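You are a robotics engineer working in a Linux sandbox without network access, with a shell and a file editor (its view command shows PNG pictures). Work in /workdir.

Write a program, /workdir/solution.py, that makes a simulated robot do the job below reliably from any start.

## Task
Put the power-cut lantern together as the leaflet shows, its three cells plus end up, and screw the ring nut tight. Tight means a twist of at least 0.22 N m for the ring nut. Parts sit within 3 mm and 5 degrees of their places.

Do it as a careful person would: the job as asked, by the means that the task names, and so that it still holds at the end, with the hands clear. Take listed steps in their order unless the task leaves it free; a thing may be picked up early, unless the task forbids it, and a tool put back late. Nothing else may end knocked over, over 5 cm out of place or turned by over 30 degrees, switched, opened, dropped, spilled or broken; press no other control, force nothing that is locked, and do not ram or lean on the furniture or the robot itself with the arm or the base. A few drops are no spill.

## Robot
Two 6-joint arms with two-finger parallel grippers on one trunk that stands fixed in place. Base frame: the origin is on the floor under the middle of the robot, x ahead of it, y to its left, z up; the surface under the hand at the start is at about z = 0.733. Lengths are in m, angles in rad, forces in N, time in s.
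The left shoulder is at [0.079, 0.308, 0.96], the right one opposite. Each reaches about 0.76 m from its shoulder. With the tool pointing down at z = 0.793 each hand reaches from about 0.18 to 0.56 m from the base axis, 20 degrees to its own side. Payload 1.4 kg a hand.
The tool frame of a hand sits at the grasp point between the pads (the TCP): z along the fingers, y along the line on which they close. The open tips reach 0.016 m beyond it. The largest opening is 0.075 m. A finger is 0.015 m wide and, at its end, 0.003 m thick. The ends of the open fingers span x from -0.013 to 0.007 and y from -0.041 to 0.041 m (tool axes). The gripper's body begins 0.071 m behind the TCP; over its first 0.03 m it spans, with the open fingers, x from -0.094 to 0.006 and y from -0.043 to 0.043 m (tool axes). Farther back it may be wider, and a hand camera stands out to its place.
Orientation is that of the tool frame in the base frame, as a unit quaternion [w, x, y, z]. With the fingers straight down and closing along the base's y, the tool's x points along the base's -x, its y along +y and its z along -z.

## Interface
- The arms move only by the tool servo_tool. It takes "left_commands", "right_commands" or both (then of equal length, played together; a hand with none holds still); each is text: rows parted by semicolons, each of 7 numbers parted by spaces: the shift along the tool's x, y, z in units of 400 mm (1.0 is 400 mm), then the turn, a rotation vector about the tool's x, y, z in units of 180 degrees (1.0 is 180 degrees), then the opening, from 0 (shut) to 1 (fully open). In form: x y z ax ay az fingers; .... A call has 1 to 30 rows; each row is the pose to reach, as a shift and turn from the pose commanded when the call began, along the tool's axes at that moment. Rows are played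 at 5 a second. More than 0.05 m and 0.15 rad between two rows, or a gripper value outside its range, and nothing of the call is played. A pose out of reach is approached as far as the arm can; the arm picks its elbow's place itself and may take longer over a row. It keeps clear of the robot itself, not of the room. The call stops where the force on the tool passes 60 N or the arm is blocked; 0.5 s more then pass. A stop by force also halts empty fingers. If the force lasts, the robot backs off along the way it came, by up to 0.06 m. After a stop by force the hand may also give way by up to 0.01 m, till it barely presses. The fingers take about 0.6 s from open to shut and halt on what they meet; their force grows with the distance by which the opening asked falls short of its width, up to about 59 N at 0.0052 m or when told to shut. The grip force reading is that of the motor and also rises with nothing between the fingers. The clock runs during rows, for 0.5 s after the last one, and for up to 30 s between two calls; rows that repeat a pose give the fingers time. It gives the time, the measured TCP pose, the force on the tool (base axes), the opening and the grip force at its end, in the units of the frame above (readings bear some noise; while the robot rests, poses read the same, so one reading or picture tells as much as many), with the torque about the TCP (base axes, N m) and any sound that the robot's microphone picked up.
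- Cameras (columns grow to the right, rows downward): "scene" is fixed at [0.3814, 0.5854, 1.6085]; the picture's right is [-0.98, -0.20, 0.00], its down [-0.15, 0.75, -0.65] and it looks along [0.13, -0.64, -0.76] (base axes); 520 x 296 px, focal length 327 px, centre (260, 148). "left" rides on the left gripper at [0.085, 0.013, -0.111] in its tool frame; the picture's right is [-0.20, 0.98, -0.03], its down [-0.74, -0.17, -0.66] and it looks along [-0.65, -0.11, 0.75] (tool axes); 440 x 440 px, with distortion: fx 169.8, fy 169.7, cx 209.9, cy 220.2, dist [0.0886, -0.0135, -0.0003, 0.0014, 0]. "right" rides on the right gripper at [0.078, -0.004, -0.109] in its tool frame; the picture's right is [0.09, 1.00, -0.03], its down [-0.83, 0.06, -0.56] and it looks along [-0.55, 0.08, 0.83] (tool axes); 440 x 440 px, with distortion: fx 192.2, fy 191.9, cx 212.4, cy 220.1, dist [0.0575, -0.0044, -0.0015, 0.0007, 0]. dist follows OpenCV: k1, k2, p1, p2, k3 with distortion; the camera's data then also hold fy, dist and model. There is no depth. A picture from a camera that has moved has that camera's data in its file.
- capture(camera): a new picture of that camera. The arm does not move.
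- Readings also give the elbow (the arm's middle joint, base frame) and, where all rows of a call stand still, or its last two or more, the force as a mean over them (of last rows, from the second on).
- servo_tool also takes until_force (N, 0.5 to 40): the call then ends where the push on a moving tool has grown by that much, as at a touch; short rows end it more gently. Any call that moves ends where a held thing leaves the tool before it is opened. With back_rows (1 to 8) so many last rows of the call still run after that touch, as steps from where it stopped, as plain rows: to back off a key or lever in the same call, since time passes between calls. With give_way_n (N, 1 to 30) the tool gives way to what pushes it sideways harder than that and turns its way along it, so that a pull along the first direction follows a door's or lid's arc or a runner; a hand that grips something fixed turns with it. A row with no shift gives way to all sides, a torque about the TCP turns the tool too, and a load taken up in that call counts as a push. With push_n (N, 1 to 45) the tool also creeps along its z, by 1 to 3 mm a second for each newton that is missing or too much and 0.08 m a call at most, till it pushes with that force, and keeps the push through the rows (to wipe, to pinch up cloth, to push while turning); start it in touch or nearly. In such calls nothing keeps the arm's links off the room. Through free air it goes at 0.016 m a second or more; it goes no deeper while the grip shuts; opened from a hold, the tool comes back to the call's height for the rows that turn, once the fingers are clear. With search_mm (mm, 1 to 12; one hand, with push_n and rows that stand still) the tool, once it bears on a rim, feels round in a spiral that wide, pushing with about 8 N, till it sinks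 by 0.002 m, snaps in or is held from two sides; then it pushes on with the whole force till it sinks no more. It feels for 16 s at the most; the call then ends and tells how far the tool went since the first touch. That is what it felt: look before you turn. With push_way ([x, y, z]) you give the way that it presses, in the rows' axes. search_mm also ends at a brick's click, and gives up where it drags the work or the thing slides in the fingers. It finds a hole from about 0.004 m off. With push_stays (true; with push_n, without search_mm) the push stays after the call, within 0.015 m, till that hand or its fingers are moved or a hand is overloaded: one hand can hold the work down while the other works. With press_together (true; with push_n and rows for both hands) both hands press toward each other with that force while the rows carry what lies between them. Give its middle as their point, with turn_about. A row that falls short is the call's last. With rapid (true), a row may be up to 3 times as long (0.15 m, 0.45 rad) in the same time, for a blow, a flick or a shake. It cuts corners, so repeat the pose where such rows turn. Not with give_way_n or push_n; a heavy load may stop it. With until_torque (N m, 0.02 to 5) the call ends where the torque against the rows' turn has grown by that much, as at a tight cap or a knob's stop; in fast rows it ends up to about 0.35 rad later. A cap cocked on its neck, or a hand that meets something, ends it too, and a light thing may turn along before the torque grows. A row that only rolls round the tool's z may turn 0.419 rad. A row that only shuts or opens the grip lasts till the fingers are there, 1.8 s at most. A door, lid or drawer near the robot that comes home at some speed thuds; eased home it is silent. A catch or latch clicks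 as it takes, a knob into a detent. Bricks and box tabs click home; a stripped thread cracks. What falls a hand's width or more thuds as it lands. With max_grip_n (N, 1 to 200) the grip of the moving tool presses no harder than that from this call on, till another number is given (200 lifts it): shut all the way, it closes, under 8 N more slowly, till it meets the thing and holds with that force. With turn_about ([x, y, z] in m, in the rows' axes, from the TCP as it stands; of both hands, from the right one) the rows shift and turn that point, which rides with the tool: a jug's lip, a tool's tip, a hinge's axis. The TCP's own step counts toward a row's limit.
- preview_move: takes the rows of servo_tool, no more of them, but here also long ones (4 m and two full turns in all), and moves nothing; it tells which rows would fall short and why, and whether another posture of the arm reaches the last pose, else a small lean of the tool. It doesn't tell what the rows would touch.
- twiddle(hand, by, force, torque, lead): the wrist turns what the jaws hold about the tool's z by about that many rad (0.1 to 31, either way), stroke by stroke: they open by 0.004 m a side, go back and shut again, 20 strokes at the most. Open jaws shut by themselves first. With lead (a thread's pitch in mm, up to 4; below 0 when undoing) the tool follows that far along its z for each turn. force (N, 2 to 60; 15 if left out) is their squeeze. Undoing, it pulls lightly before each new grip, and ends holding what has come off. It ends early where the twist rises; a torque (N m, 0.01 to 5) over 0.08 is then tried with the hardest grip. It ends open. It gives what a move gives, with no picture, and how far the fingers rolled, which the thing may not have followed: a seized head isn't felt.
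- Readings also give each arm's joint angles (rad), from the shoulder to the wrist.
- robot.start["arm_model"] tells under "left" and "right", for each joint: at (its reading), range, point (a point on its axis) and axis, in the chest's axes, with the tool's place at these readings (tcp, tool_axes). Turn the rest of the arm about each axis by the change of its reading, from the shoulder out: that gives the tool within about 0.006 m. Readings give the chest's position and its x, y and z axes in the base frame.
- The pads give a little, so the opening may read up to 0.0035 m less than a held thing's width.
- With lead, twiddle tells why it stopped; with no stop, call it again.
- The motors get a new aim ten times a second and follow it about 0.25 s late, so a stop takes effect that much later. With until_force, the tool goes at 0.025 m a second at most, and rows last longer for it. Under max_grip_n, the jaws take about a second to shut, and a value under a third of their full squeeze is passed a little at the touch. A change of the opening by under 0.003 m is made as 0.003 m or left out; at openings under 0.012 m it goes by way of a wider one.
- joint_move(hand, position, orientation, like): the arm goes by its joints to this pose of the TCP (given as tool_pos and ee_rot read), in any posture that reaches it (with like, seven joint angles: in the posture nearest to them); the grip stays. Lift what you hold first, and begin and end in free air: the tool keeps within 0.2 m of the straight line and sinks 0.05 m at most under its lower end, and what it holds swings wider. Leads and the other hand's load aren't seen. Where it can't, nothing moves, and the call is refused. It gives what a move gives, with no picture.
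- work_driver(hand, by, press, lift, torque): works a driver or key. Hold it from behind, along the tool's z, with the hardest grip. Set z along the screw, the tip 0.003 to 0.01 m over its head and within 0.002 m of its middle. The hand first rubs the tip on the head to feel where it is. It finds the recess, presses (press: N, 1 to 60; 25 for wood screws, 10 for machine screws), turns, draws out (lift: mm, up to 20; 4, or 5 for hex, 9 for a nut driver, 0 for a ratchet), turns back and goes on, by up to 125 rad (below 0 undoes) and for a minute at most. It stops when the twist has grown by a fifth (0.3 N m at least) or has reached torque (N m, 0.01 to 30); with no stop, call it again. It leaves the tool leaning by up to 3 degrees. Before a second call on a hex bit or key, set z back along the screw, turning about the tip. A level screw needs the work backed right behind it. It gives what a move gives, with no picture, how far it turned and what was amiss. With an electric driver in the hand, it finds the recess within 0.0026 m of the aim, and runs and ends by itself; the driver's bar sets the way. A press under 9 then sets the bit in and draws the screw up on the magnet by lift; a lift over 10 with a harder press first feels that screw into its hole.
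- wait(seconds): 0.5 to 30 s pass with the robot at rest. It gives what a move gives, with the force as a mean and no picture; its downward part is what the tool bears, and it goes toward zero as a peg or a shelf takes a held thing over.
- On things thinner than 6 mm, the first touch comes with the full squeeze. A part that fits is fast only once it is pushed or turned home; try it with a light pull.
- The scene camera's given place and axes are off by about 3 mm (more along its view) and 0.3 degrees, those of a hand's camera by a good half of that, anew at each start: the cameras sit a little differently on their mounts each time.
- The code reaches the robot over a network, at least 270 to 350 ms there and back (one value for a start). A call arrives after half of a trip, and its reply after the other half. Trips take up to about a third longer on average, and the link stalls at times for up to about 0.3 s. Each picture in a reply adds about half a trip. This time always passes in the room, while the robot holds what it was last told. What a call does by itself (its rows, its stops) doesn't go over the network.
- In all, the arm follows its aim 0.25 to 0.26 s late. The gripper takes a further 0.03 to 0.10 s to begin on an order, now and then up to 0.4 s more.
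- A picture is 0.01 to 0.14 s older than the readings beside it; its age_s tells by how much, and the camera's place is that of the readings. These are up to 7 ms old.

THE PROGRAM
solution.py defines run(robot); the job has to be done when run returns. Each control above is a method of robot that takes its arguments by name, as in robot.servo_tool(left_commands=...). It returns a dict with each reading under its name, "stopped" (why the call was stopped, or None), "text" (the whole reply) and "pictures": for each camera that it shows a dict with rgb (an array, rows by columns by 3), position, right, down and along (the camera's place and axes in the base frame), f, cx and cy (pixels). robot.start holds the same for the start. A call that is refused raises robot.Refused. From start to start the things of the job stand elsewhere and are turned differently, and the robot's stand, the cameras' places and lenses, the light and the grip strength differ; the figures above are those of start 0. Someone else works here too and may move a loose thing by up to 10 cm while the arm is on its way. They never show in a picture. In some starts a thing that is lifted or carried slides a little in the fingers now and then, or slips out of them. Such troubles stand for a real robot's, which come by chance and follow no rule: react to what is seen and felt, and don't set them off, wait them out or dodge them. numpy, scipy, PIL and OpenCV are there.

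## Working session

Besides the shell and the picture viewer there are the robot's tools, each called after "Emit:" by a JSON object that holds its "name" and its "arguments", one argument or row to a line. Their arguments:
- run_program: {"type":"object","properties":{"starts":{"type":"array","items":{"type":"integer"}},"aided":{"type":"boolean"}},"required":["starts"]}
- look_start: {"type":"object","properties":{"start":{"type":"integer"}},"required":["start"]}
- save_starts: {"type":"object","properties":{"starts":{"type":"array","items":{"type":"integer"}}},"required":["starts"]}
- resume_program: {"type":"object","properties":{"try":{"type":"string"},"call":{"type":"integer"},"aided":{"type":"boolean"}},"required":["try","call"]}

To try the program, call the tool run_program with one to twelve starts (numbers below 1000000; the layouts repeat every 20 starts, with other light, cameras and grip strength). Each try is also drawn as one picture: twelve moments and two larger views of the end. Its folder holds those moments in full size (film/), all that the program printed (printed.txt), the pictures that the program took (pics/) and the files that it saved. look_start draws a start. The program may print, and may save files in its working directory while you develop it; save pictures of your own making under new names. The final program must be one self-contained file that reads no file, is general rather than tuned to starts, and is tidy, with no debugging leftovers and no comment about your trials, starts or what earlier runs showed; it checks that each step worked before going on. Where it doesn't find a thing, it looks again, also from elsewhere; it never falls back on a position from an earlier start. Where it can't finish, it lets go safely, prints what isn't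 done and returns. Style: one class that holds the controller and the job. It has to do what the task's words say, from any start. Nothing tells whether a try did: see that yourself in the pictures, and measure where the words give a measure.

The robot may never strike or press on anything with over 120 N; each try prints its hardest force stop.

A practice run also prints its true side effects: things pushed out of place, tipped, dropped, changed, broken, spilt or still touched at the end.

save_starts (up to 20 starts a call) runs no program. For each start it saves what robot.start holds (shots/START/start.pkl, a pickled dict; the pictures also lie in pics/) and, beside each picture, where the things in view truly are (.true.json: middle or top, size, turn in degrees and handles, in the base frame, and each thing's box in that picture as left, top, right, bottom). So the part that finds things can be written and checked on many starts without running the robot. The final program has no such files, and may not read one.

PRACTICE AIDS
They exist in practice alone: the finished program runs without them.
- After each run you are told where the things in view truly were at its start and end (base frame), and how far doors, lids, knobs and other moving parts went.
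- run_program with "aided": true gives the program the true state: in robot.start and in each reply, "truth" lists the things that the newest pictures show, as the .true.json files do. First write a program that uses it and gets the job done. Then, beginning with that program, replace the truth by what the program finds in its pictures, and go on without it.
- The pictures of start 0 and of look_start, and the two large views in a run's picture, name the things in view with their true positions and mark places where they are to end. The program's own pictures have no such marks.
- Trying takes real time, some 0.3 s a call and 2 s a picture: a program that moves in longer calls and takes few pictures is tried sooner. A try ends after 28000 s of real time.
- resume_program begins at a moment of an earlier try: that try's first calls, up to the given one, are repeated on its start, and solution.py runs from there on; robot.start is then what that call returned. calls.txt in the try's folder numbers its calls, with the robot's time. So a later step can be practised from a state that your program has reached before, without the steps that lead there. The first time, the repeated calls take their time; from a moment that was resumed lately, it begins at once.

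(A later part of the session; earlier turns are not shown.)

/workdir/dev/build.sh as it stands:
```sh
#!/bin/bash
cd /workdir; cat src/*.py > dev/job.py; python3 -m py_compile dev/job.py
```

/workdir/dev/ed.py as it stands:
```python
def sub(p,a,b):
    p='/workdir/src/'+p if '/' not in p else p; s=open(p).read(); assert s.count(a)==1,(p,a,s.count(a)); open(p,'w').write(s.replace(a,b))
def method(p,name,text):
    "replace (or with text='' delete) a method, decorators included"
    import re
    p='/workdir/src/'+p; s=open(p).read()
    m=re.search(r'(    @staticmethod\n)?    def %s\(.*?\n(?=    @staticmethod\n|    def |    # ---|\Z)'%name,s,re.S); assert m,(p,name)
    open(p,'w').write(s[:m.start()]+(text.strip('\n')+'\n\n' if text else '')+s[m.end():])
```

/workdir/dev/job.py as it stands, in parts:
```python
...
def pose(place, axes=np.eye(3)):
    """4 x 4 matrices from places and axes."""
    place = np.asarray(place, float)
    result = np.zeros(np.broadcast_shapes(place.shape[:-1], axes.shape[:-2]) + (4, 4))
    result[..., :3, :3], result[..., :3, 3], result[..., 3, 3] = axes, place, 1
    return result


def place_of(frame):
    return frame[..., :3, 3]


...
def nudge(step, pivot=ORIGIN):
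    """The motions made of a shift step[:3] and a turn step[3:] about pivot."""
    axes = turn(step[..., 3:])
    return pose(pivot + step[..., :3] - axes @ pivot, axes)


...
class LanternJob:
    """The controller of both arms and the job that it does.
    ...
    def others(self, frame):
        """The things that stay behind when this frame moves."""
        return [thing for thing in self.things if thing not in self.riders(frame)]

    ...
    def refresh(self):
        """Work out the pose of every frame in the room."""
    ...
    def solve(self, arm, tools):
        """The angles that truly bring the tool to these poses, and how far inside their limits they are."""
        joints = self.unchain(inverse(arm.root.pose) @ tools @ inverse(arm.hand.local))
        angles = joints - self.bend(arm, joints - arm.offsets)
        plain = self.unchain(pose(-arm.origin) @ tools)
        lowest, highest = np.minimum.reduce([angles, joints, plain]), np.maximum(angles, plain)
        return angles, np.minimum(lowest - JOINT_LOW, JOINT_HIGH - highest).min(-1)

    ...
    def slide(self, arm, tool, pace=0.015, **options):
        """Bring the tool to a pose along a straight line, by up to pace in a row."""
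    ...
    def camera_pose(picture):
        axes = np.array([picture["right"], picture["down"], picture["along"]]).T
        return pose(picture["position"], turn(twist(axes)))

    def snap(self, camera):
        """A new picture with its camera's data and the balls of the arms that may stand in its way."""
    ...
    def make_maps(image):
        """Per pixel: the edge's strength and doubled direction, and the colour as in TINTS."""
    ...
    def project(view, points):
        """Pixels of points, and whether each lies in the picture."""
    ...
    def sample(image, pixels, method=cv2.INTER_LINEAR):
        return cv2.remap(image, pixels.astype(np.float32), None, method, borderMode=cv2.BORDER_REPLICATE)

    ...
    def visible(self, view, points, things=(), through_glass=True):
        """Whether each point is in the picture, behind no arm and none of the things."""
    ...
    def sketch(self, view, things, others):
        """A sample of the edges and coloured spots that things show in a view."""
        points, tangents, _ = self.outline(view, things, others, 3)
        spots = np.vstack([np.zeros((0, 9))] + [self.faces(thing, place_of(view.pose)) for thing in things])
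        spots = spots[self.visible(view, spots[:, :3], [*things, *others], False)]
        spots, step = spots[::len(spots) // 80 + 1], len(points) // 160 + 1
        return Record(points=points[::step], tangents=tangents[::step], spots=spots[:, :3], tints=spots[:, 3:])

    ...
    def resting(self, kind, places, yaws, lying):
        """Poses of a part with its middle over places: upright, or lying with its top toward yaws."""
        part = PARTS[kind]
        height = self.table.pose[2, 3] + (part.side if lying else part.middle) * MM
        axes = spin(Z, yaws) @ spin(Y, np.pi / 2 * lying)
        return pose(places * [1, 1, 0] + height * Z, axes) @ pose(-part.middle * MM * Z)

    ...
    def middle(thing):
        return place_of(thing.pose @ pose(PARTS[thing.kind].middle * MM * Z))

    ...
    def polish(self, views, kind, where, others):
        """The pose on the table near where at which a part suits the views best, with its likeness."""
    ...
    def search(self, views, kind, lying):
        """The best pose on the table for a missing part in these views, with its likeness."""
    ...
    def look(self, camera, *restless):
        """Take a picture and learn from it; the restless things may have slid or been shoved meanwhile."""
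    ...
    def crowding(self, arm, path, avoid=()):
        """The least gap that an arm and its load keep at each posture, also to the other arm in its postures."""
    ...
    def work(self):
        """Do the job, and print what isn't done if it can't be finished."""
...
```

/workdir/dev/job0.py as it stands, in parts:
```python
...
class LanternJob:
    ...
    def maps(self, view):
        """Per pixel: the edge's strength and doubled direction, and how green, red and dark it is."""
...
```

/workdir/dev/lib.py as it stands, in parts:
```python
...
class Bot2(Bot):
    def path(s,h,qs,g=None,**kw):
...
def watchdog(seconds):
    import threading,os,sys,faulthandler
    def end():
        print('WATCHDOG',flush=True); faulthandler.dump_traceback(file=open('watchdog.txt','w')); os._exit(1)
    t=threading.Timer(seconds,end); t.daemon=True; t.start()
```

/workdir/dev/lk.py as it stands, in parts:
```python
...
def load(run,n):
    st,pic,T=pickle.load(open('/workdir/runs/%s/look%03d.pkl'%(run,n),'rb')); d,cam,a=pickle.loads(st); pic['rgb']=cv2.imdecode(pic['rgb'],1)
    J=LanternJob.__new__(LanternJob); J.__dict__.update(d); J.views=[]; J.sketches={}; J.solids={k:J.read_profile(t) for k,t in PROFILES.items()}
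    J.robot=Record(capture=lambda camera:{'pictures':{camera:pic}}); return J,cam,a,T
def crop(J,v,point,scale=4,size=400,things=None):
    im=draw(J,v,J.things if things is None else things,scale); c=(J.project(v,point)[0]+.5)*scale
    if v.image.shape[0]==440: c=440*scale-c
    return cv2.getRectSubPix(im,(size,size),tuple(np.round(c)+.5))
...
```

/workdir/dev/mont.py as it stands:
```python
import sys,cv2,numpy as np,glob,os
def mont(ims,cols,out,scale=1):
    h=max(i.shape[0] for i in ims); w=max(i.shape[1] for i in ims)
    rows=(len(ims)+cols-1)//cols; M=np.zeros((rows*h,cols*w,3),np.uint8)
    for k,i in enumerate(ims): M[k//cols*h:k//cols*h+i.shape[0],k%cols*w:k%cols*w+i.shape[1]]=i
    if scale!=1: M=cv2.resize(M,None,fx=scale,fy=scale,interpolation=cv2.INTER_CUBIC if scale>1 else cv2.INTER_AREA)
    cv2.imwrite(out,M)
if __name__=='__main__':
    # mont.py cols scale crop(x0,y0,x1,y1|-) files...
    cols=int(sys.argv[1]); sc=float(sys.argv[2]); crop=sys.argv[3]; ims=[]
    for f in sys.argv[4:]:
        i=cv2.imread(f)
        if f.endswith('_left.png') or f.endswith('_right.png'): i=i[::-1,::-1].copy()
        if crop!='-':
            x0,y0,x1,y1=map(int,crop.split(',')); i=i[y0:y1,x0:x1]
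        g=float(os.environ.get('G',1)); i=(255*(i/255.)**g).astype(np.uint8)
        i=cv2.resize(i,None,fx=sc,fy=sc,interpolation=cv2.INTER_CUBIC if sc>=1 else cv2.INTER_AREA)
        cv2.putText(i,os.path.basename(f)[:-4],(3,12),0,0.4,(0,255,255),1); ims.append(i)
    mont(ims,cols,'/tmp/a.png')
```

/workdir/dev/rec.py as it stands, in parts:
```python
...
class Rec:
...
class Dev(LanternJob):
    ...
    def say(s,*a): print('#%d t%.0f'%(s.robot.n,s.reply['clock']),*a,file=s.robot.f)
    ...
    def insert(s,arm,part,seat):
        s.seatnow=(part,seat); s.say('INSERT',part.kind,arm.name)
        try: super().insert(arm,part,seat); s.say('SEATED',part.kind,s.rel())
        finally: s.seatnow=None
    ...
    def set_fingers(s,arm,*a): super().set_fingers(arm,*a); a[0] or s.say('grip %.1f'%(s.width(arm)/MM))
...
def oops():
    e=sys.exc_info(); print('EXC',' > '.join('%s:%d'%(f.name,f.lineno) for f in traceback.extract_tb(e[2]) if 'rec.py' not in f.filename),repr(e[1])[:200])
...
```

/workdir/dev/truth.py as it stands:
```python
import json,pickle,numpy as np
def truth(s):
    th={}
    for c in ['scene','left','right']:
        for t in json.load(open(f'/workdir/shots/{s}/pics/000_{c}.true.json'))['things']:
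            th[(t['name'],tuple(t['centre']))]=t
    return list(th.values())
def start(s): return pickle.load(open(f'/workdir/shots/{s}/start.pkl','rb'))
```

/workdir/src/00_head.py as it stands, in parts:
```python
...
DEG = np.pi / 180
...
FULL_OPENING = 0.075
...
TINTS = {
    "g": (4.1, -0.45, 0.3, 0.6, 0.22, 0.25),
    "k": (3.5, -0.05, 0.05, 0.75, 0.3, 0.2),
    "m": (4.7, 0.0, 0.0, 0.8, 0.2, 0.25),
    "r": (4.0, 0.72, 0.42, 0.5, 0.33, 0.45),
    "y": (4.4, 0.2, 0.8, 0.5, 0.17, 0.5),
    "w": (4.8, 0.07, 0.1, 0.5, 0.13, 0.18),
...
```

View /workdir/runs/031_start43/film.png

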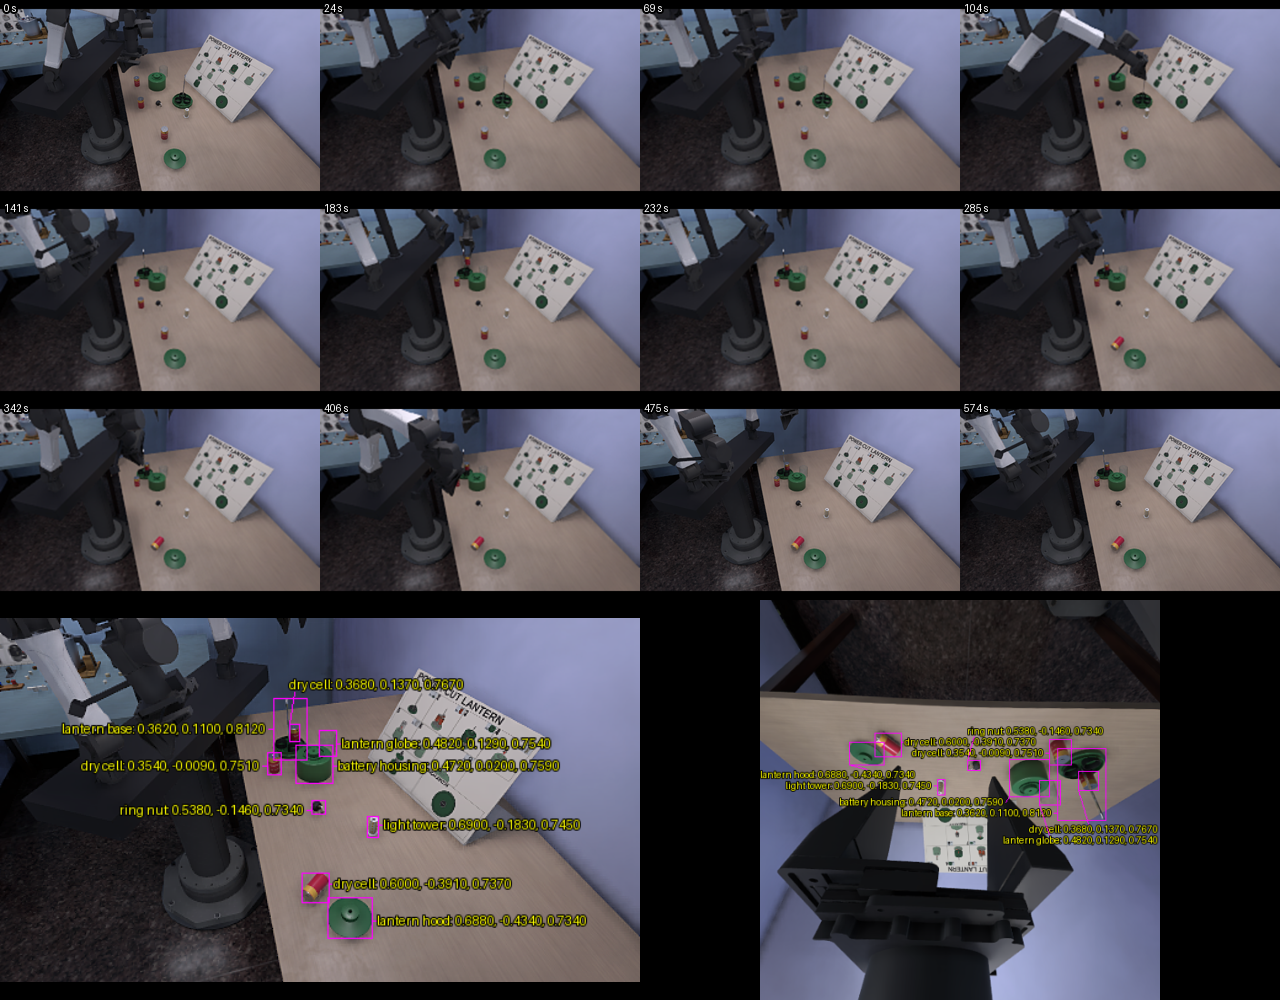

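```bash
cd /workdir
ls runs/031_start43 runs/031_start43/film; ls runs/031_start43/pics | wc -l; for s in 43 47 48 49; do echo == $s; grep -n -B6 -A3 "left the tool" runs/031_start$s/calls.txt | cut -c1-200; done; head -5 runs/031_start43/calls.txt | cut -c1-300
```

```text
runs/031_start43:
calls.txt
film
film.png
pics
printed.txt
solution.py

runs/031_start43/film:
00_0s.png
01_24s.png
02_69s.png
03_104s.png
04_141s.png
05_183s.png
06_232s.png
07_285s.png
08_342s.png
09_406s.png
10_475s.png
11_574s.png
162
== 43
== 47
== 48
== 49
1 3.9 s servo_tool
2 8.1 s servo_tool
3 8.3 s capture
4 12.2 s servo_tool
5 12.5 s capture
```

View /workdir/runs/031_start47/film.png

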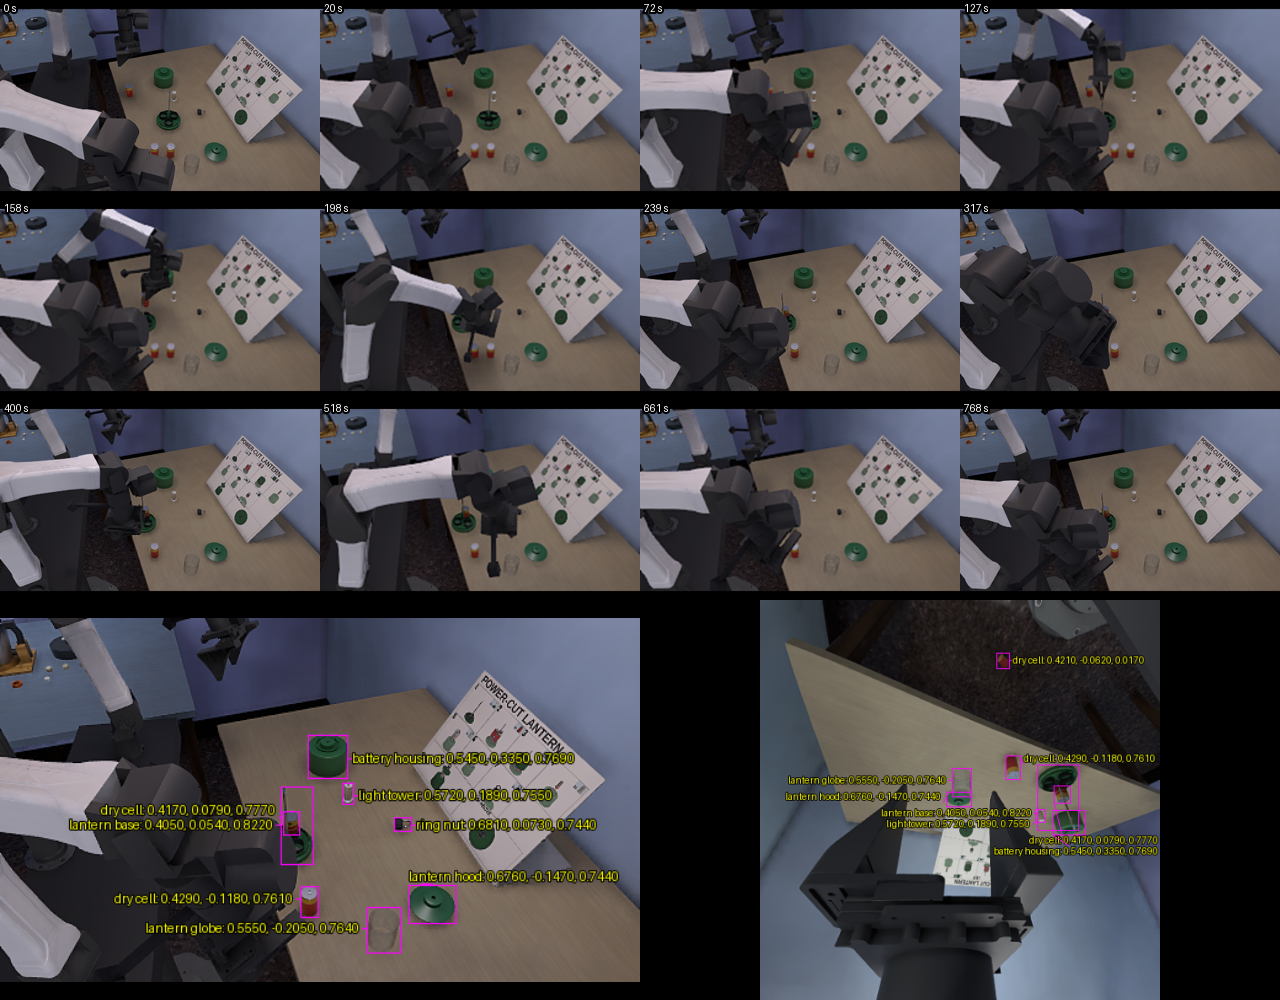

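```bash
cd /workdir; ls runs/031_start43/pics | grep png | tr '\n' ' '; cat runs/031_start43/pics/*_right.json | tail -1 | cut -c1-600; echo; cat dev/off.py; cat dev/lk.py; cat dev/t25.py
```

```text
000_left.png 000_right.png 000_scene.png 004_scene.png 006_left.png 009_right.png 011_left.png 014_right.png 017_left.png 020_right.png 023_left.png 026_right.png 030_right.png 033_right.png 041_right.png 045_right.png 048_right.png 054_right.png 060_left.png 062_left.png 067_left.png 071_left.png 073_right.png 077_right.png 078_left.png 083_right.png 084_left.png 089_right.png 090_left.png 097_right.png 098_left.png 103_right.png 106_right.png 116_left.png 118_right.png 119_scene.png 121_left.png 123_right.png 126_left.png 128_right.png 131_left.png 133_right.png 138_right.png 139_scene.png 141_left.png 143_right.png 145_left.png 148_right.png 150_left.png 152_right.png 157_left.png 160_right.png 161_scene.png 163_left.png 165_right.png 167_right.png 170_left.png 172_right.png 176_left.png 179_right.png 180_scene.png 182_left.png 184_right.png 186_right.png 188_left.png 191_right.png 195_right.png 196_scene.png 198_left.png 200_right.png 202_right.png 204_left.png 207_right.png 211_left.png 213_right.png 214_scene.png 216_left.png 218_right.png 220_right.png 222_left.png 225_right.png {"position": [0.288, -0.1446, 1.0482], "right": [-0.1451, 0.9892, 0.0203], "down": [0.766, 0.0993, 0.6352], "along": [0.6263, 0.1078, -0.7721], "f": 192.2, "cx": 216.2, "cy": 215.6, "fy": 191.3, "dist": [0.0712, -0.023, 0.0006, 0.0019, 0], "model": "radial", "age_s": 0.105}{"position": [0.1992, -0.4088, 1.1021], "right": [-0.5298, 0.8467, -0.0495], "down": [0.4128, 0.3084, 0.857], "along": [0.7409, 0.4336, -0.513], "f": 192.2, "cx": 216.2, "cy": 215.6, "fy": 191.3, "dist": [0.0712, -0.023, 0.0006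, 0.0019, 0], "model": "radial", "age_s": 0.095}{"position": [0.3022, -0.2129, 1.0642], "right": [-

import sys,pickle,time,glob; sys.path.insert(0,'/workdir/dev')
from job import *
import job
from mont import mont
np.set_printoptions(precision=2,suppress=True,linewidth=170)
def things_of(T):
    out=[]
    for t in T:
        k=t['name'].split()[-1]
        if k=='leaflet': continue
        c=np.array(t['centre'],float); R=spin(Z,t['yaw']*DEG)
        if t['tilt']>60 and t['tilt']<120: R=R@spin(Y,t['tilt']*DEG); c=c-R[:,2]*t['size'][2]/2
        else: c[2]=t['foot_top_z'][0]
        out.append(Record(kind=k,pose=pose(c,R)))
    return out
def draw(J,view,things,scale=2,others=(),crop=None,gamma=.7,col=(0,0,255)):
    im=(255*(np.clip(view.image[:,:,::-1],0,255)/255.)**gamma).astype(np.uint8); im=cv2.resize(im,None,fx=scale,fy=scale,interpolation=cv2.INTER_CUBIC)
    px=np.zeros((0,2))
    if things:
        px=J.project(view,J.outline(view,things,others)[0])[0]
        for p in px: cv2.circle(im,tuple(np.round(((p+.5)*scale-.5)*16).astype(int)),10,col,-1,cv2.LINE_AA,4)
    if crop and len(px):
        c=((px.min(0)+px.max(0))/2*scale); im=cv2.getRectSubPix(im,crop,tuple(np.round(c)+.5))
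    return im[::-1,::-1].copy() if view.image.shape[0]==440 else im
# offline re-run of a recorded look: lk.py run n n n ... -> /tmp/a.png (crops round the base / load)
from off import *
def load(run,n):
    st,pic,T=pickle.load(open('/workdir/runs/%s/look%03d.pkl'%(run,n),'rb')); d,cam,a=pickle.loads(st); pic['rgb']=cv2.imdecode(pic['rgb'],1)
    J=LanternJob.__new__(LanternJob); J.__dict__.update(d); J.views=[]; J.sketches={}; J.solids={k:J.read_profile(t) for k,t in PROFILES.items()}
    J.robot=Record(capture=lambda camera:{'pictures':{camera:pic}}); return J,cam,a,T
def crop(J,v,point,scale=4,size=400,things=None):
    im=draw(J,v,J.things if things is None else things,scale); c=(J.project(v,point)[0]+.5)*scale
    if v.image.shape[0]==440: c=440*scale-c
    return cv2.getRectSubPix(im,(size,size),tuple(np.round(c)+.5))
if __name__=='__main__':
    import os; ims=[]; sc=int(os.environ.get('S',3))
    for n in sys.argv[2:]:
        J,cam,a,T=load(sys.argv[1],int(n)); v=J.look(cam,*a); t=next(filter(J.holder,J.things),a[0] if a else J.things[-1])
        for th in ([None,[]] if os.environ.get('RAW') else [None]):
            im=crop(J,v,place_of(t.pose),sc,things=th); cv2.putText(im,n,(3,14),0,.5,(0,255,255)); ims.append(im)
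    mont(ims,min(4,len(ims)),'/tmp/a.png')
import os; os.environ['OMP_NUM_THREADS']=os.environ['OPENBLAS_NUM_THREADS']='1'
from lk import *
import glob,re
for run in sys.argv[1:]:
    fs=sorted(glob.glob('/workdir/runs/%s/look*.pkl'%run))[:9]; views=[]
    for f in fs:
        J,cam,a,T=load(run,int(re.findall(r'look(\d+)',f)[0])); views.append(J.look(cam,*a))
    views[0].pose=J.scene.pose; o=run
    for kind in ('tower','globe','nut','base'):
        p=[q for q in J.parts if q.kind==kind][0]; had=p in J.things; w=p.pose.copy(); m=J.middle(p)
        false=max(J.search(views,kind,l).likeness for l in {False,kind=='nut'}) if kind!='base' else 0
        J.forget(p); r=J.search(views,kind,kind=='nut')
        o+=' | %s %.2f (%.2f) %.0f'%(kind,r.likeness,false,norm(J.middle(r)-m)/MM if r.likeness else -1)
        J.attach(p,J.table,w if had else r.pose,[1]*6)
    print(o,flush=True)
```

```bash
cd /workdir/dev; cat sim.py; cat > t29.py <<'E'
import os; os.environ['OMP_NUM_THREADS']=os.environ['OPENBLAS_NUM_THREADS']='1'
from lk import *
import json
from PIL import Image
def pic(run,name):
    d=json.load(open('/workdir/runs/%s/pics/%s.json'%(run,name))); d['rgb']=np.array(Image.open('/workdir/runs/%s/pics/%s.png'%(run,name)).convert('RGB')); return d
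st=pickle.load(open('/workdir/shots/3/start.pkl','rb'))
P=pic('031_start43','119_scene'); st['pictures']['scene']=P
J=LanternJob(Record(start=st,capture=lambda camera:{'pictures':{camera:P}}))
J.table.local=pose(.72*Z); J.refresh()
v=J.snap(J.scene)
for l in (0,1):
    r=J.search([v],'cell',l); print(l,r.likeness,J.middle(r),r.pose[:3,2])
c=np.array([.6,-.391,.737]); px=J.project(v,c)[0]; print(px)
best=max((J.polish([v],'cell',J.resting('cell',c,y*DEG,1),[]) for y in range(0,360,30)),key=lambda t:t.likeness); print(best.likeness,J.middle(best),best.pose[:3,2])
s=J.sketch(v,[best],[]); f=J.sample(v.maps.tints,J.project(v,s.spots)[0][None])[0]
for k in 'rym':
    m=(s.tints==TINTS[k]).all(1); print(k,m.sum(),f[m].mean(0),f[m].std(0),TINTS[k])
ims=[crop(J,v,c,8,things=[best]),crop(J,v,c,8,things=[])]
for n in ('118_right','128_right'):
    ims.append(cv2.resize(pic('031_start43',n)['rgb'][::-1,::-1,::-1],(400,400)))
mont(ims,4,'/tmp/a.png')
E
python3 t29.py
```

```text
# offline: a job whose things are put in from the truth
import os
from off import *
from truth import *
def make(s):
    J=LanternJob(Record(start=start(s))); T=things_of(truth(s))
    J.table.local=pose(Z*[t for t in T if t.kind=='base'][0].pose[2,3]); J.refresh()
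    for t in T: J.attach([p for p in J.missing() if p.kind==t.kind][0],J.table,t.pose,[0]*6)
    P=np.array([J.middle(t)[:2] for t in J.things]); f='/workdir/dev/bare/bare_%d.pkl'%(s%20); B=pickle.load(open(f,'rb')) if os.path.exists(f) else P[:1]
    bare=.09-norm(CHART[:,:,None,:2]-B,axis=-1).min(-1); J.room=FREE_BORDER-J.outside(np.r_[P,ROBOT_SIDES]); J.room[bare>0]=np.maximum(J.room,bare)[bare>0]
    J.spots=CHART[(J.outside(np.r_[P,CHART[bare>.08,:2]])<MM)&(J.room>.08)]
    return J
0 0.48409468827893004 [ 0.35 -0.02  0.75] [0. 0. 1.]
1 0.4021045913153049 [0.82 0.4  0.74] [0.16 0.99 0.  ]
[256.5 217.4]
0.3076052515146657 [ 0.6  -0.4   0.74] [-0.33 -0.94  0.  ]
r 35 [ 4.27  0.93 -0.14] [0.16 0.26 0.19] (4.0, 0.72, 0.42, 0.5, 0.33, 0.45)
y 13 [4.64 0.27 0.47] [0.15 0.04 0.09] (4.4, 0.2, 0.8, 0.5, 0.17, 0.5)
m 16 [4.28 0.18 0.17] [0.08 0.02 0.04] (4.7, 0.0, 0.0, 0.8, 0.2, 0.25)
```

View /tmp/a.png

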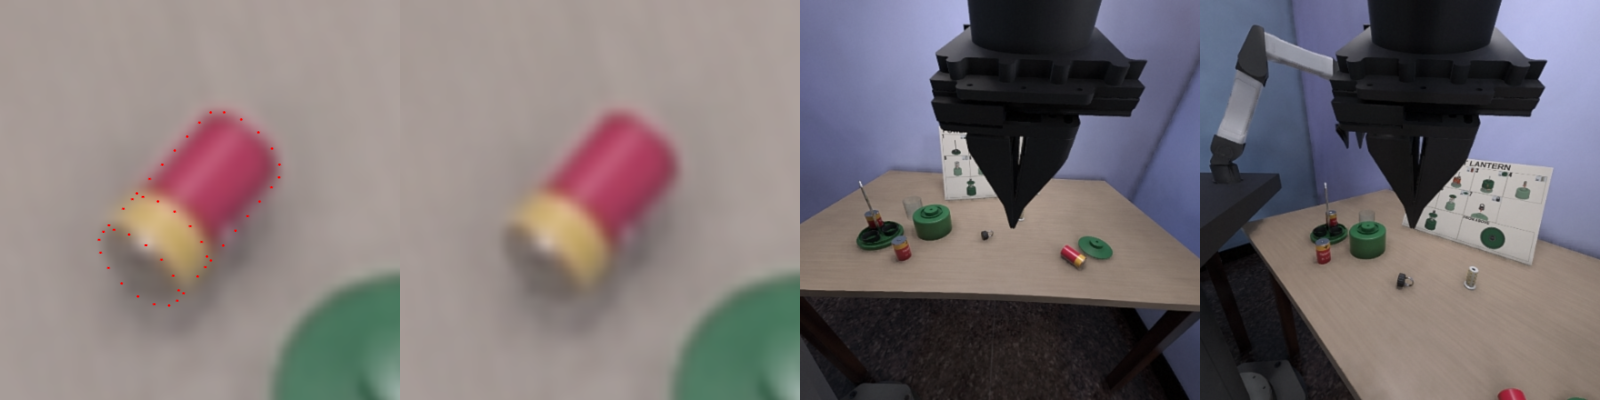

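```bash
cd /workdir/dev; cat > t30.py <<'E'
import os; os.environ['OMP_NUM_THREADS']=os.environ['OPENBLAS_NUM_THREADS']='1'
from lk import *
import json
from PIL import Image
def pic(run,name):
    d=json.load(open('/workdir/runs/%s/pics/%s.json'%(run,name))); d['rgb']=np.array(Image.open('/workdir/runs/%s/pics/%s.png'%(run,name)).convert('RGB')); return d
for n in '116_left 118_right 119_scene 121_left 123_right 126_left 131_left 133_right 139_scene'.split():
    P=pic('031_start43',n); im=cv2.GaussianBlur(np.float32(P['rgb']),(0,0),.6)
    v=Record(pose=LanternJob.camera_pose(P),image=im,lens=np.array(P.get('dist',[0]*5)),focus=np.array([P['f']]*2),centre=np.array([P['cx'],P['cy']]))
    T=LanternJob.make_maps(im).tints; o=n
    for c in ([.6,-.391,.737],[.354,-.009,.751]):
        px,ok=LanternJob.project(v,np.array(c))
        if not ok: o+=' | -'; continue
        yy,xx=np.mgrid[:im.shape[0],:im.shape[1]]; near=np.hypot(xx-px[0],yy-px[1])<35
        m=cv2.erode(np.uint8(near&(T[...,1]>.5)),np.ones((3,3)))>0; y=cv2.erode(np.uint8(near&(T[...,1]<.45)&(T[...,2]>.36)),np.ones((2,2)))>0
        o+=' | r %d %s y %d %s'%(m.sum(),np.median(T[m],0) if m.any() else '',y.sum(),np.median(T[y],0) if y.any() else '')
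    print(o)
E
python3 t30.py; cd ..; grep -h -B12 "left the tool" runs/0*/log.txt | grep -E "PICK|INSERT|PUT|MISHAP" | cut -c1-170
```

```text
116_left | r 21 [ 3.9   1.06 -0.12] y 78 [3.05 0.38 0.71] | r 96 [3.92 0.84 0.02] y 18 [4.34 0.32 0.51]
118_right | r 130 [ 4.35  1.07 -0.26] y 58 [4.68 0.24 0.52] | r 122 [ 3.97  0.88 -0.05] y 217 [ 3.81 -0.3   0.39]
119_scene | r 95 [ 4.35  1.19 -0.44] y 25 [4.85 0.22 0.52] | r 38 [ 4.04  0.79 -0.12] y 21 [ 3.76 -0.73  0.38]
121_left | r 127 [ 4.31  1.23 -0.18] y 29 [4.9  0.31 0.64] | r 554 [3.98 0.81 0.02] y 180 [4.34 0.3  0.54]
123_right | r 465 [ 4.25  1.2  -0.3 ] y 216 [4.74 0.24 0.66] | r 412 [ 4.06  0.78 -0.02] y 177 [4.41 0.26 0.57]
126_left | r 6 [ 4.4   0.91 -0.13] y 0  | r 50 [3.9  0.92 0.  ] y 106 [3.21 0.33 0.56]
131_left | - | r 296 [4.06 0.77 0.02] y 90 [4.42 0.29 0.5 ]
133_right | r 139 [ 4.49  1.11 -0.28] y 42 [4.96 0.25 0.55] | r 210 [ 4.11  0.72 -0.  ] y 75 [4.49 0.27 0.52]
139_scene | r 97 [ 4.34  1.2  -0.44] y 26 [4.87 0.22 0.51] | r 38 [ 4.03  0.79 -0.13] y 27 [ 3.76 -0.73  0.38]
#106 t265 PICK cell right angle 50 [ 0.3602 -0.0144  0.7529]
#114 t283 INSERT cell right
#115 t288 MISHAP stopped in row 9 (right hand): the held thing left the tool; the commanded pose is now the measured one advance > insert > bring > travel > follow > play
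#257 t621 PICK hood right angle 45 [ 0.6909 -0.4426  0.7356]
#269 t654 MISHAP stopped in row 8 (right hand): the held thing left the tool; the commanded pose is now the measured one advance > pick > hoist > slide > follow > play
#83 t286 PICK cell left angle 5 [0.3556 0.2606 0.7582]
#94 t315 MISHAP stopped in row 8 (left hand): the held thing left the tool; the commanded pose is now the measured one advance > pick > hoist > slide > follow > play
#112 t325 PICK cell right angle 50 [ 0.4367 -0.3243  0.7523]
#123 t357 MISHAP stopped in row 9 (right hand): the held thing left the tool; the commanded pose is now the measured one advance > pick > hoist > follow > play
```

```bash
cd /workdir/dev; ls ../runs | grep -E "^02[6-9]|^030" | tr '\n' ' '; cat > t31.py <<'E'
import os; os.environ['OMP_NUM_THREADS']=os.environ['OPENBLAS_NUM_THREADS']='1'
from lk import *
import glob,re
runs={r.split('start')[1]:os.path.basename(r) for r in sorted(glob.glob('/workdir/runs/02[6-9]*')+glob.glob('/workdir/runs/030*')) if os.path.exists(r+'/look003.pkl')}
for run in runs.values():
    fs=sorted(glob.glob('/workdir/runs/%s/look*.pkl'%run))[5:9]; A={k:[] for k in 'ryt'}
    for f in fs:
        J,cam,a,T=load(run,int(re.findall(r'look(\d+)',f)[0])); v=J.look(cam,*a)
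        for c in J.things:
            if c.kind=='cell':
                s=J.sketch(v,[c],J.others(c))
                if len(s.spots):
                    t=J.sample(v.maps.tints,J.project(v,s.spots)[0][None])[0]
                    for k in 'ry': A[k]+=list(t[(s.tints==TINTS[k]).all(1)])
                    p=place_of(c.pose)+.07*np.array([X,Y,-Y]); p=p[J.visible(v,p,J.things)]
                    if len(p): A['t']+=list(J.sample(v.maps.tints,J.project(v,p)[0][None])[0])
    print(run[-2:],*[np.median(A[k],0) for k in A])
E
python3 t31.py
```

```text
026_start14 026_start17 026_start19 026_start21 026_start24 026_start27 026_start35 026_start38 027_start35 028_start35 029_start35 030_start14 030_start20 030_start22 030_start23 030_start25 030_start28 030_start29 030_start3 030_start30 030_start31 030_start34 030_start35 14 [4.   0.56 0.3 ] [4.37 0.2  0.48] [5.04 0.06 0.19]
17 [3.81 0.61 0.52] [4.25 0.18 0.74] [4.92 0.09 0.2 ]
19 [3.94 0.68 0.3 ] [4.23 0.28 0.62] [4.99 0.16 0.17]
21 [3.83 0.67 0.34] [4.37 0.19 0.56] [4.92 0.1  0.15]
24 [3.94 0.62 0.18] [4.33 0.26 0.46] [5.   0.19 0.12]
27 [4.16 0.57 0.28] [4.49 0.22 0.44] [5.07 0.07 0.27]
35 [4.04 0.56 0.08] [4.46 0.23 0.33] [4.84 0.1  0.23]
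38 [4.12 0.64 0.07] [4.53 0.25 0.37] [5.09 0.13 0.09]
20 [3.96 0.68 0.07] [4.34 0.26 0.37] [4.81 0.09 0.2 ]
22 [3.92 0.71 0.35] [4.31 0.25 0.64] [4.76 0.17 0.14]
23 [4.01 0.58 0.14] [4.41 0.22 0.38] [5.05 0.11 0.13]
25 [4.05 0.51 0.22] [4.3  0.23 0.34] [4.98 0.05 0.19]
28 [4.23 0.46 0.14] [4.5 0.2 0.3] [4.96 0.09 0.19]
29 [3.92 0.59 0.39] [4.39 0.17 0.57] [4.78 0.07 0.2 ]
t3 [3.9  0.67 0.44] [4.35 0.22 0.64] [5.05 0.1  0.22]
30 [4.11 0.57 0.15] [4.47 0.22 0.4 ] [4.9  0.06 0.23]
31 [4.05 0.65 0.22] [4.38 0.25 0.5 ] [5.01 0.09 0.24]
34 [4.   0.6  0.24] [4.38 0.24 0.52] [5.05 0.18 0.12]
```

```bash
cd /workdir/dev; cat > t31.py <<'E'
import os; os.environ['OMP_NUM_THREADS']=os.environ['OPENBLAS_NUM_THREADS']='1'
from lk import *
import glob,re,collections
runs={r.split('start')[1]:os.path.basename(r) for r in sorted(glob.glob('/workdir/runs/02[6-9]*')+glob.glob('/workdir/runs/030*')) if os.path.exists(r+'/look003.pkl')}
M=collections.defaultdict(list); ALL=collections.defaultdict(list)
for run in runs.values():
    fs=sorted(glob.glob('/workdir/runs/%s/look*.pkl'%run))[7:10]; A=collections.defaultdict(list)
    for f in fs:
        J,cam,a,T=load(run,int(re.findall(r'look(\d+)',f)[0])); v=J.look(cam,*a)
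        for c in J.things:
            s=J.sketch(v,[c],J.others(c))
            if len(s.spots):
                t=J.sample(v.maps.tints,J.project(v,s.spots)[0][None])[0]
                for k in TINTS: A[c.kind,k]+=list(t[(s.tints==TINTS[k]).all(1)])
    for k in A:
        if len(A[k])>10: M[k].append(np.median(A[k],0)); ALL[k]+=A[k]
for k in sorted(M,key=lambda k:k[1]): print(k,TINTS[k[1]],'\n    med',np.median(M[k],0),'lo',np.min(M[k],0),'hi',np.max(M[k],0),'sd',np.diff(np.percentile(ALL[k],[16,84],0),axis=0)[0]/2)
E
python3 t31.py
```

```text
('globe', 'c') (4.6, 0.05, 0.1, 0.6, 0.2, 0.25) 
    med [4.83 0.06 0.15] lo [4.6  0.03 0.1 ] hi [4.97 0.12 0.2 ] sd [0.15 0.03 0.04]
('housing', 'g') (4.1, -0.45, 0.3, 0.6, 0.22, 0.25) 
    med [ 4.01 -0.42  0.34] lo [ 3.79 -0.59  0.24] hi [ 4.14 -0.29  0.46] sd [0.32 0.24 0.08]
('base', 'g') (4.1, -0.45, 0.3, 0.6, 0.22, 0.25) 
    med [ 3.95 -0.4   0.32] lo [ 3.7  -0.48  0.2 ] hi [ 4.15 -0.31  0.39] sd [0.31 0.21 0.09]
('hood', 'g') (4.1, -0.45, 0.3, 0.6, 0.22, 0.25) 
    med [ 4.39 -0.53  0.3 ] lo [ 4.19 -0.64  0.2 ] hi [ 4.54 -0.41  0.39] sd [0.18 0.18 0.08]
('base', 'k') (3.5, -0.05, 0.05, 0.75, 0.3, 0.2) 
    med [ 3.26 -0.27  0.14] lo [ 2.95 -0.35  0.07] hi [ 3.45 -0.18  0.25] sd [0.39 0.17 0.14]
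('nut', 'k') (3.5, -0.05, 0.05, 0.75, 0.3, 0.2) 
    med [3.96 0.05 0.08] lo [ 3.77  0.02 -0.04] hi [4.15 0.16 0.15] sd [0.38 0.05 0.1 ]
('base', 'm') (4.7, 0.0, 0.0, 0.8, 0.2, 0.25) 
    med [4.58 0.02 0.15] lo [ 4.33 -0.08  0.09] hi [4.84 0.08 0.23] sd [0.43 0.16 0.1 ]
('cell', 'm') (4.7, 0.0, 0.0, 0.8, 0.2, 0.25) 
    med [ 4.9  -0.03 -0.08] lo [ 4.75 -0.06 -0.12] hi [ 5.06  0.   -0.05] sd [0.2  0.04 0.06]
('nut', 'm') (4.7, 0.0, 0.0, 0.8, 0.2, 0.25) 
    med [4.54 0.07 0.11] lo [4.36 0.03 0.04] hi [4.77 0.15 0.18] sd [0.22 0.05 0.07]
('cell', 'r') (4.0, 0.72, 0.42, 0.5, 0.33, 0.45) 
    med [4.04 0.61 0.23] lo [3.87 0.5  0.06] hi [4.25 0.7  0.5 ] sd [0.26 0.21 0.16]
('tower', 'w') (4.8, 0.07, 0.1, 0.5, 0.13, 0.18) 
    med [4.72 0.06 0.1 ] lo [4.52 0.04 0.06] hi [4.97 0.09 0.18] sd [0.32 0.05 0.08]
('cell', 'y') (4.4, 0.2, 0.8, 0.5, 0.17, 0.5) 
    med [4.44 0.22 0.46] lo [4.24 0.17 0.33] hi [4.57 0.28 0.8 ] sd [0.19 0.08 0.24]
```

```bash
cd /workdir/dev; python3 - <<'E'
from ed import *
sub('00_head.py','"r": (4.0, 0.72, 0.42, 0.5, 0.33, 0.45)','"r": (4.1, 0.87, 0.15, 0.55, 0.45, 0.8)')
sub('00_head.py','"y": (4.4, 0.2, 0.8, 0.5, 0.17, 0.5)','"y": (4.5, 0.23, 0.65, 0.55, 0.17, 0.42)')
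E
./build.sh; python3 t29.py | head -4
cat > ex2.py <<'E'
# dev only: let go of parts on purpose, to practise the recovery
from rec import *
import rec
class Drop(Dev):
    plan_={}
    def bring(s,arm,part,goal,seated):
        how=s.plan_.pop(part.kind,None)
        if how=='lay':
            best=None
            for yaw in np.arange(0,360,30)*DEG:
                tool=nudge(np.r_[0,0,-.015,.8*np.cos(yaw),.8*np.sin(yaw),0],s.middle(part))@arm.hand.pose
                q,slack=s.solve(arm,tool)
                c=min(s.crowding(arm,np.linspace(arm.angles,q,8)).min()*10,slack,.1)+.01*s.random.random()
                if best is None or c>best[0]: best=c,tool
            if best[0]>0: s.slide(arm,best[1])
        if how=='high': s.slide(arm,pose(.07*Z)@arm.hand.pose)
        if how:
            s.say('FORCED',part.kind,how); s.set_fingers(arm,FULL_OPENING); raise RuntimeError('test drop of the '+part.kind)
        super().bring(arm,part,goal,seated)
def go(robot,plans,limit):
    n=int(os.getcwd().split('start')[-1]); Drop.plan_=dict(x.split(':') for x in plans.get(n,'').split())
    watchdog(limit); t=time.time(); J=Drop(Rec(robot))
    try: J.work()
    except Exception: oops()
    print('real %.0f s'%(time.time()-t))
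E
cat > ../solution.py <<'E'
import sys; sys.path.insert(0,'/workdir/dev')
from ex2 import go
P={43:'tower:lay',41:'',51:'',0:'cell:lay tower:lay',2:'cell:lay globe:lay',4:'cell:lay tower:low nut:high',5:'cell:lay hood:high',6:'tower:lay globe:lay',
   7:'housing:high globe:lay tower:lay',8:'cell:high tower:high',10:'base:low globe:high nut:low',13:'cell:lay tower:lay globe:lay'}
def run(robot): go(robot,P,3600)
E
python3 -c "import ex2"
```

```text
0 0.5549284498473973 [ 0.35 -0.02  0.75] [0. 0. 1.]
1 0.5426582595903382 [ 0.6  -0.39  0.74] [-0.31 -0.95  0.  ]
[256.5 217.4]
0.5508827263400865 [ 0.6  -0.39  0.74] [-0.34 -0.94  0.  ]
```

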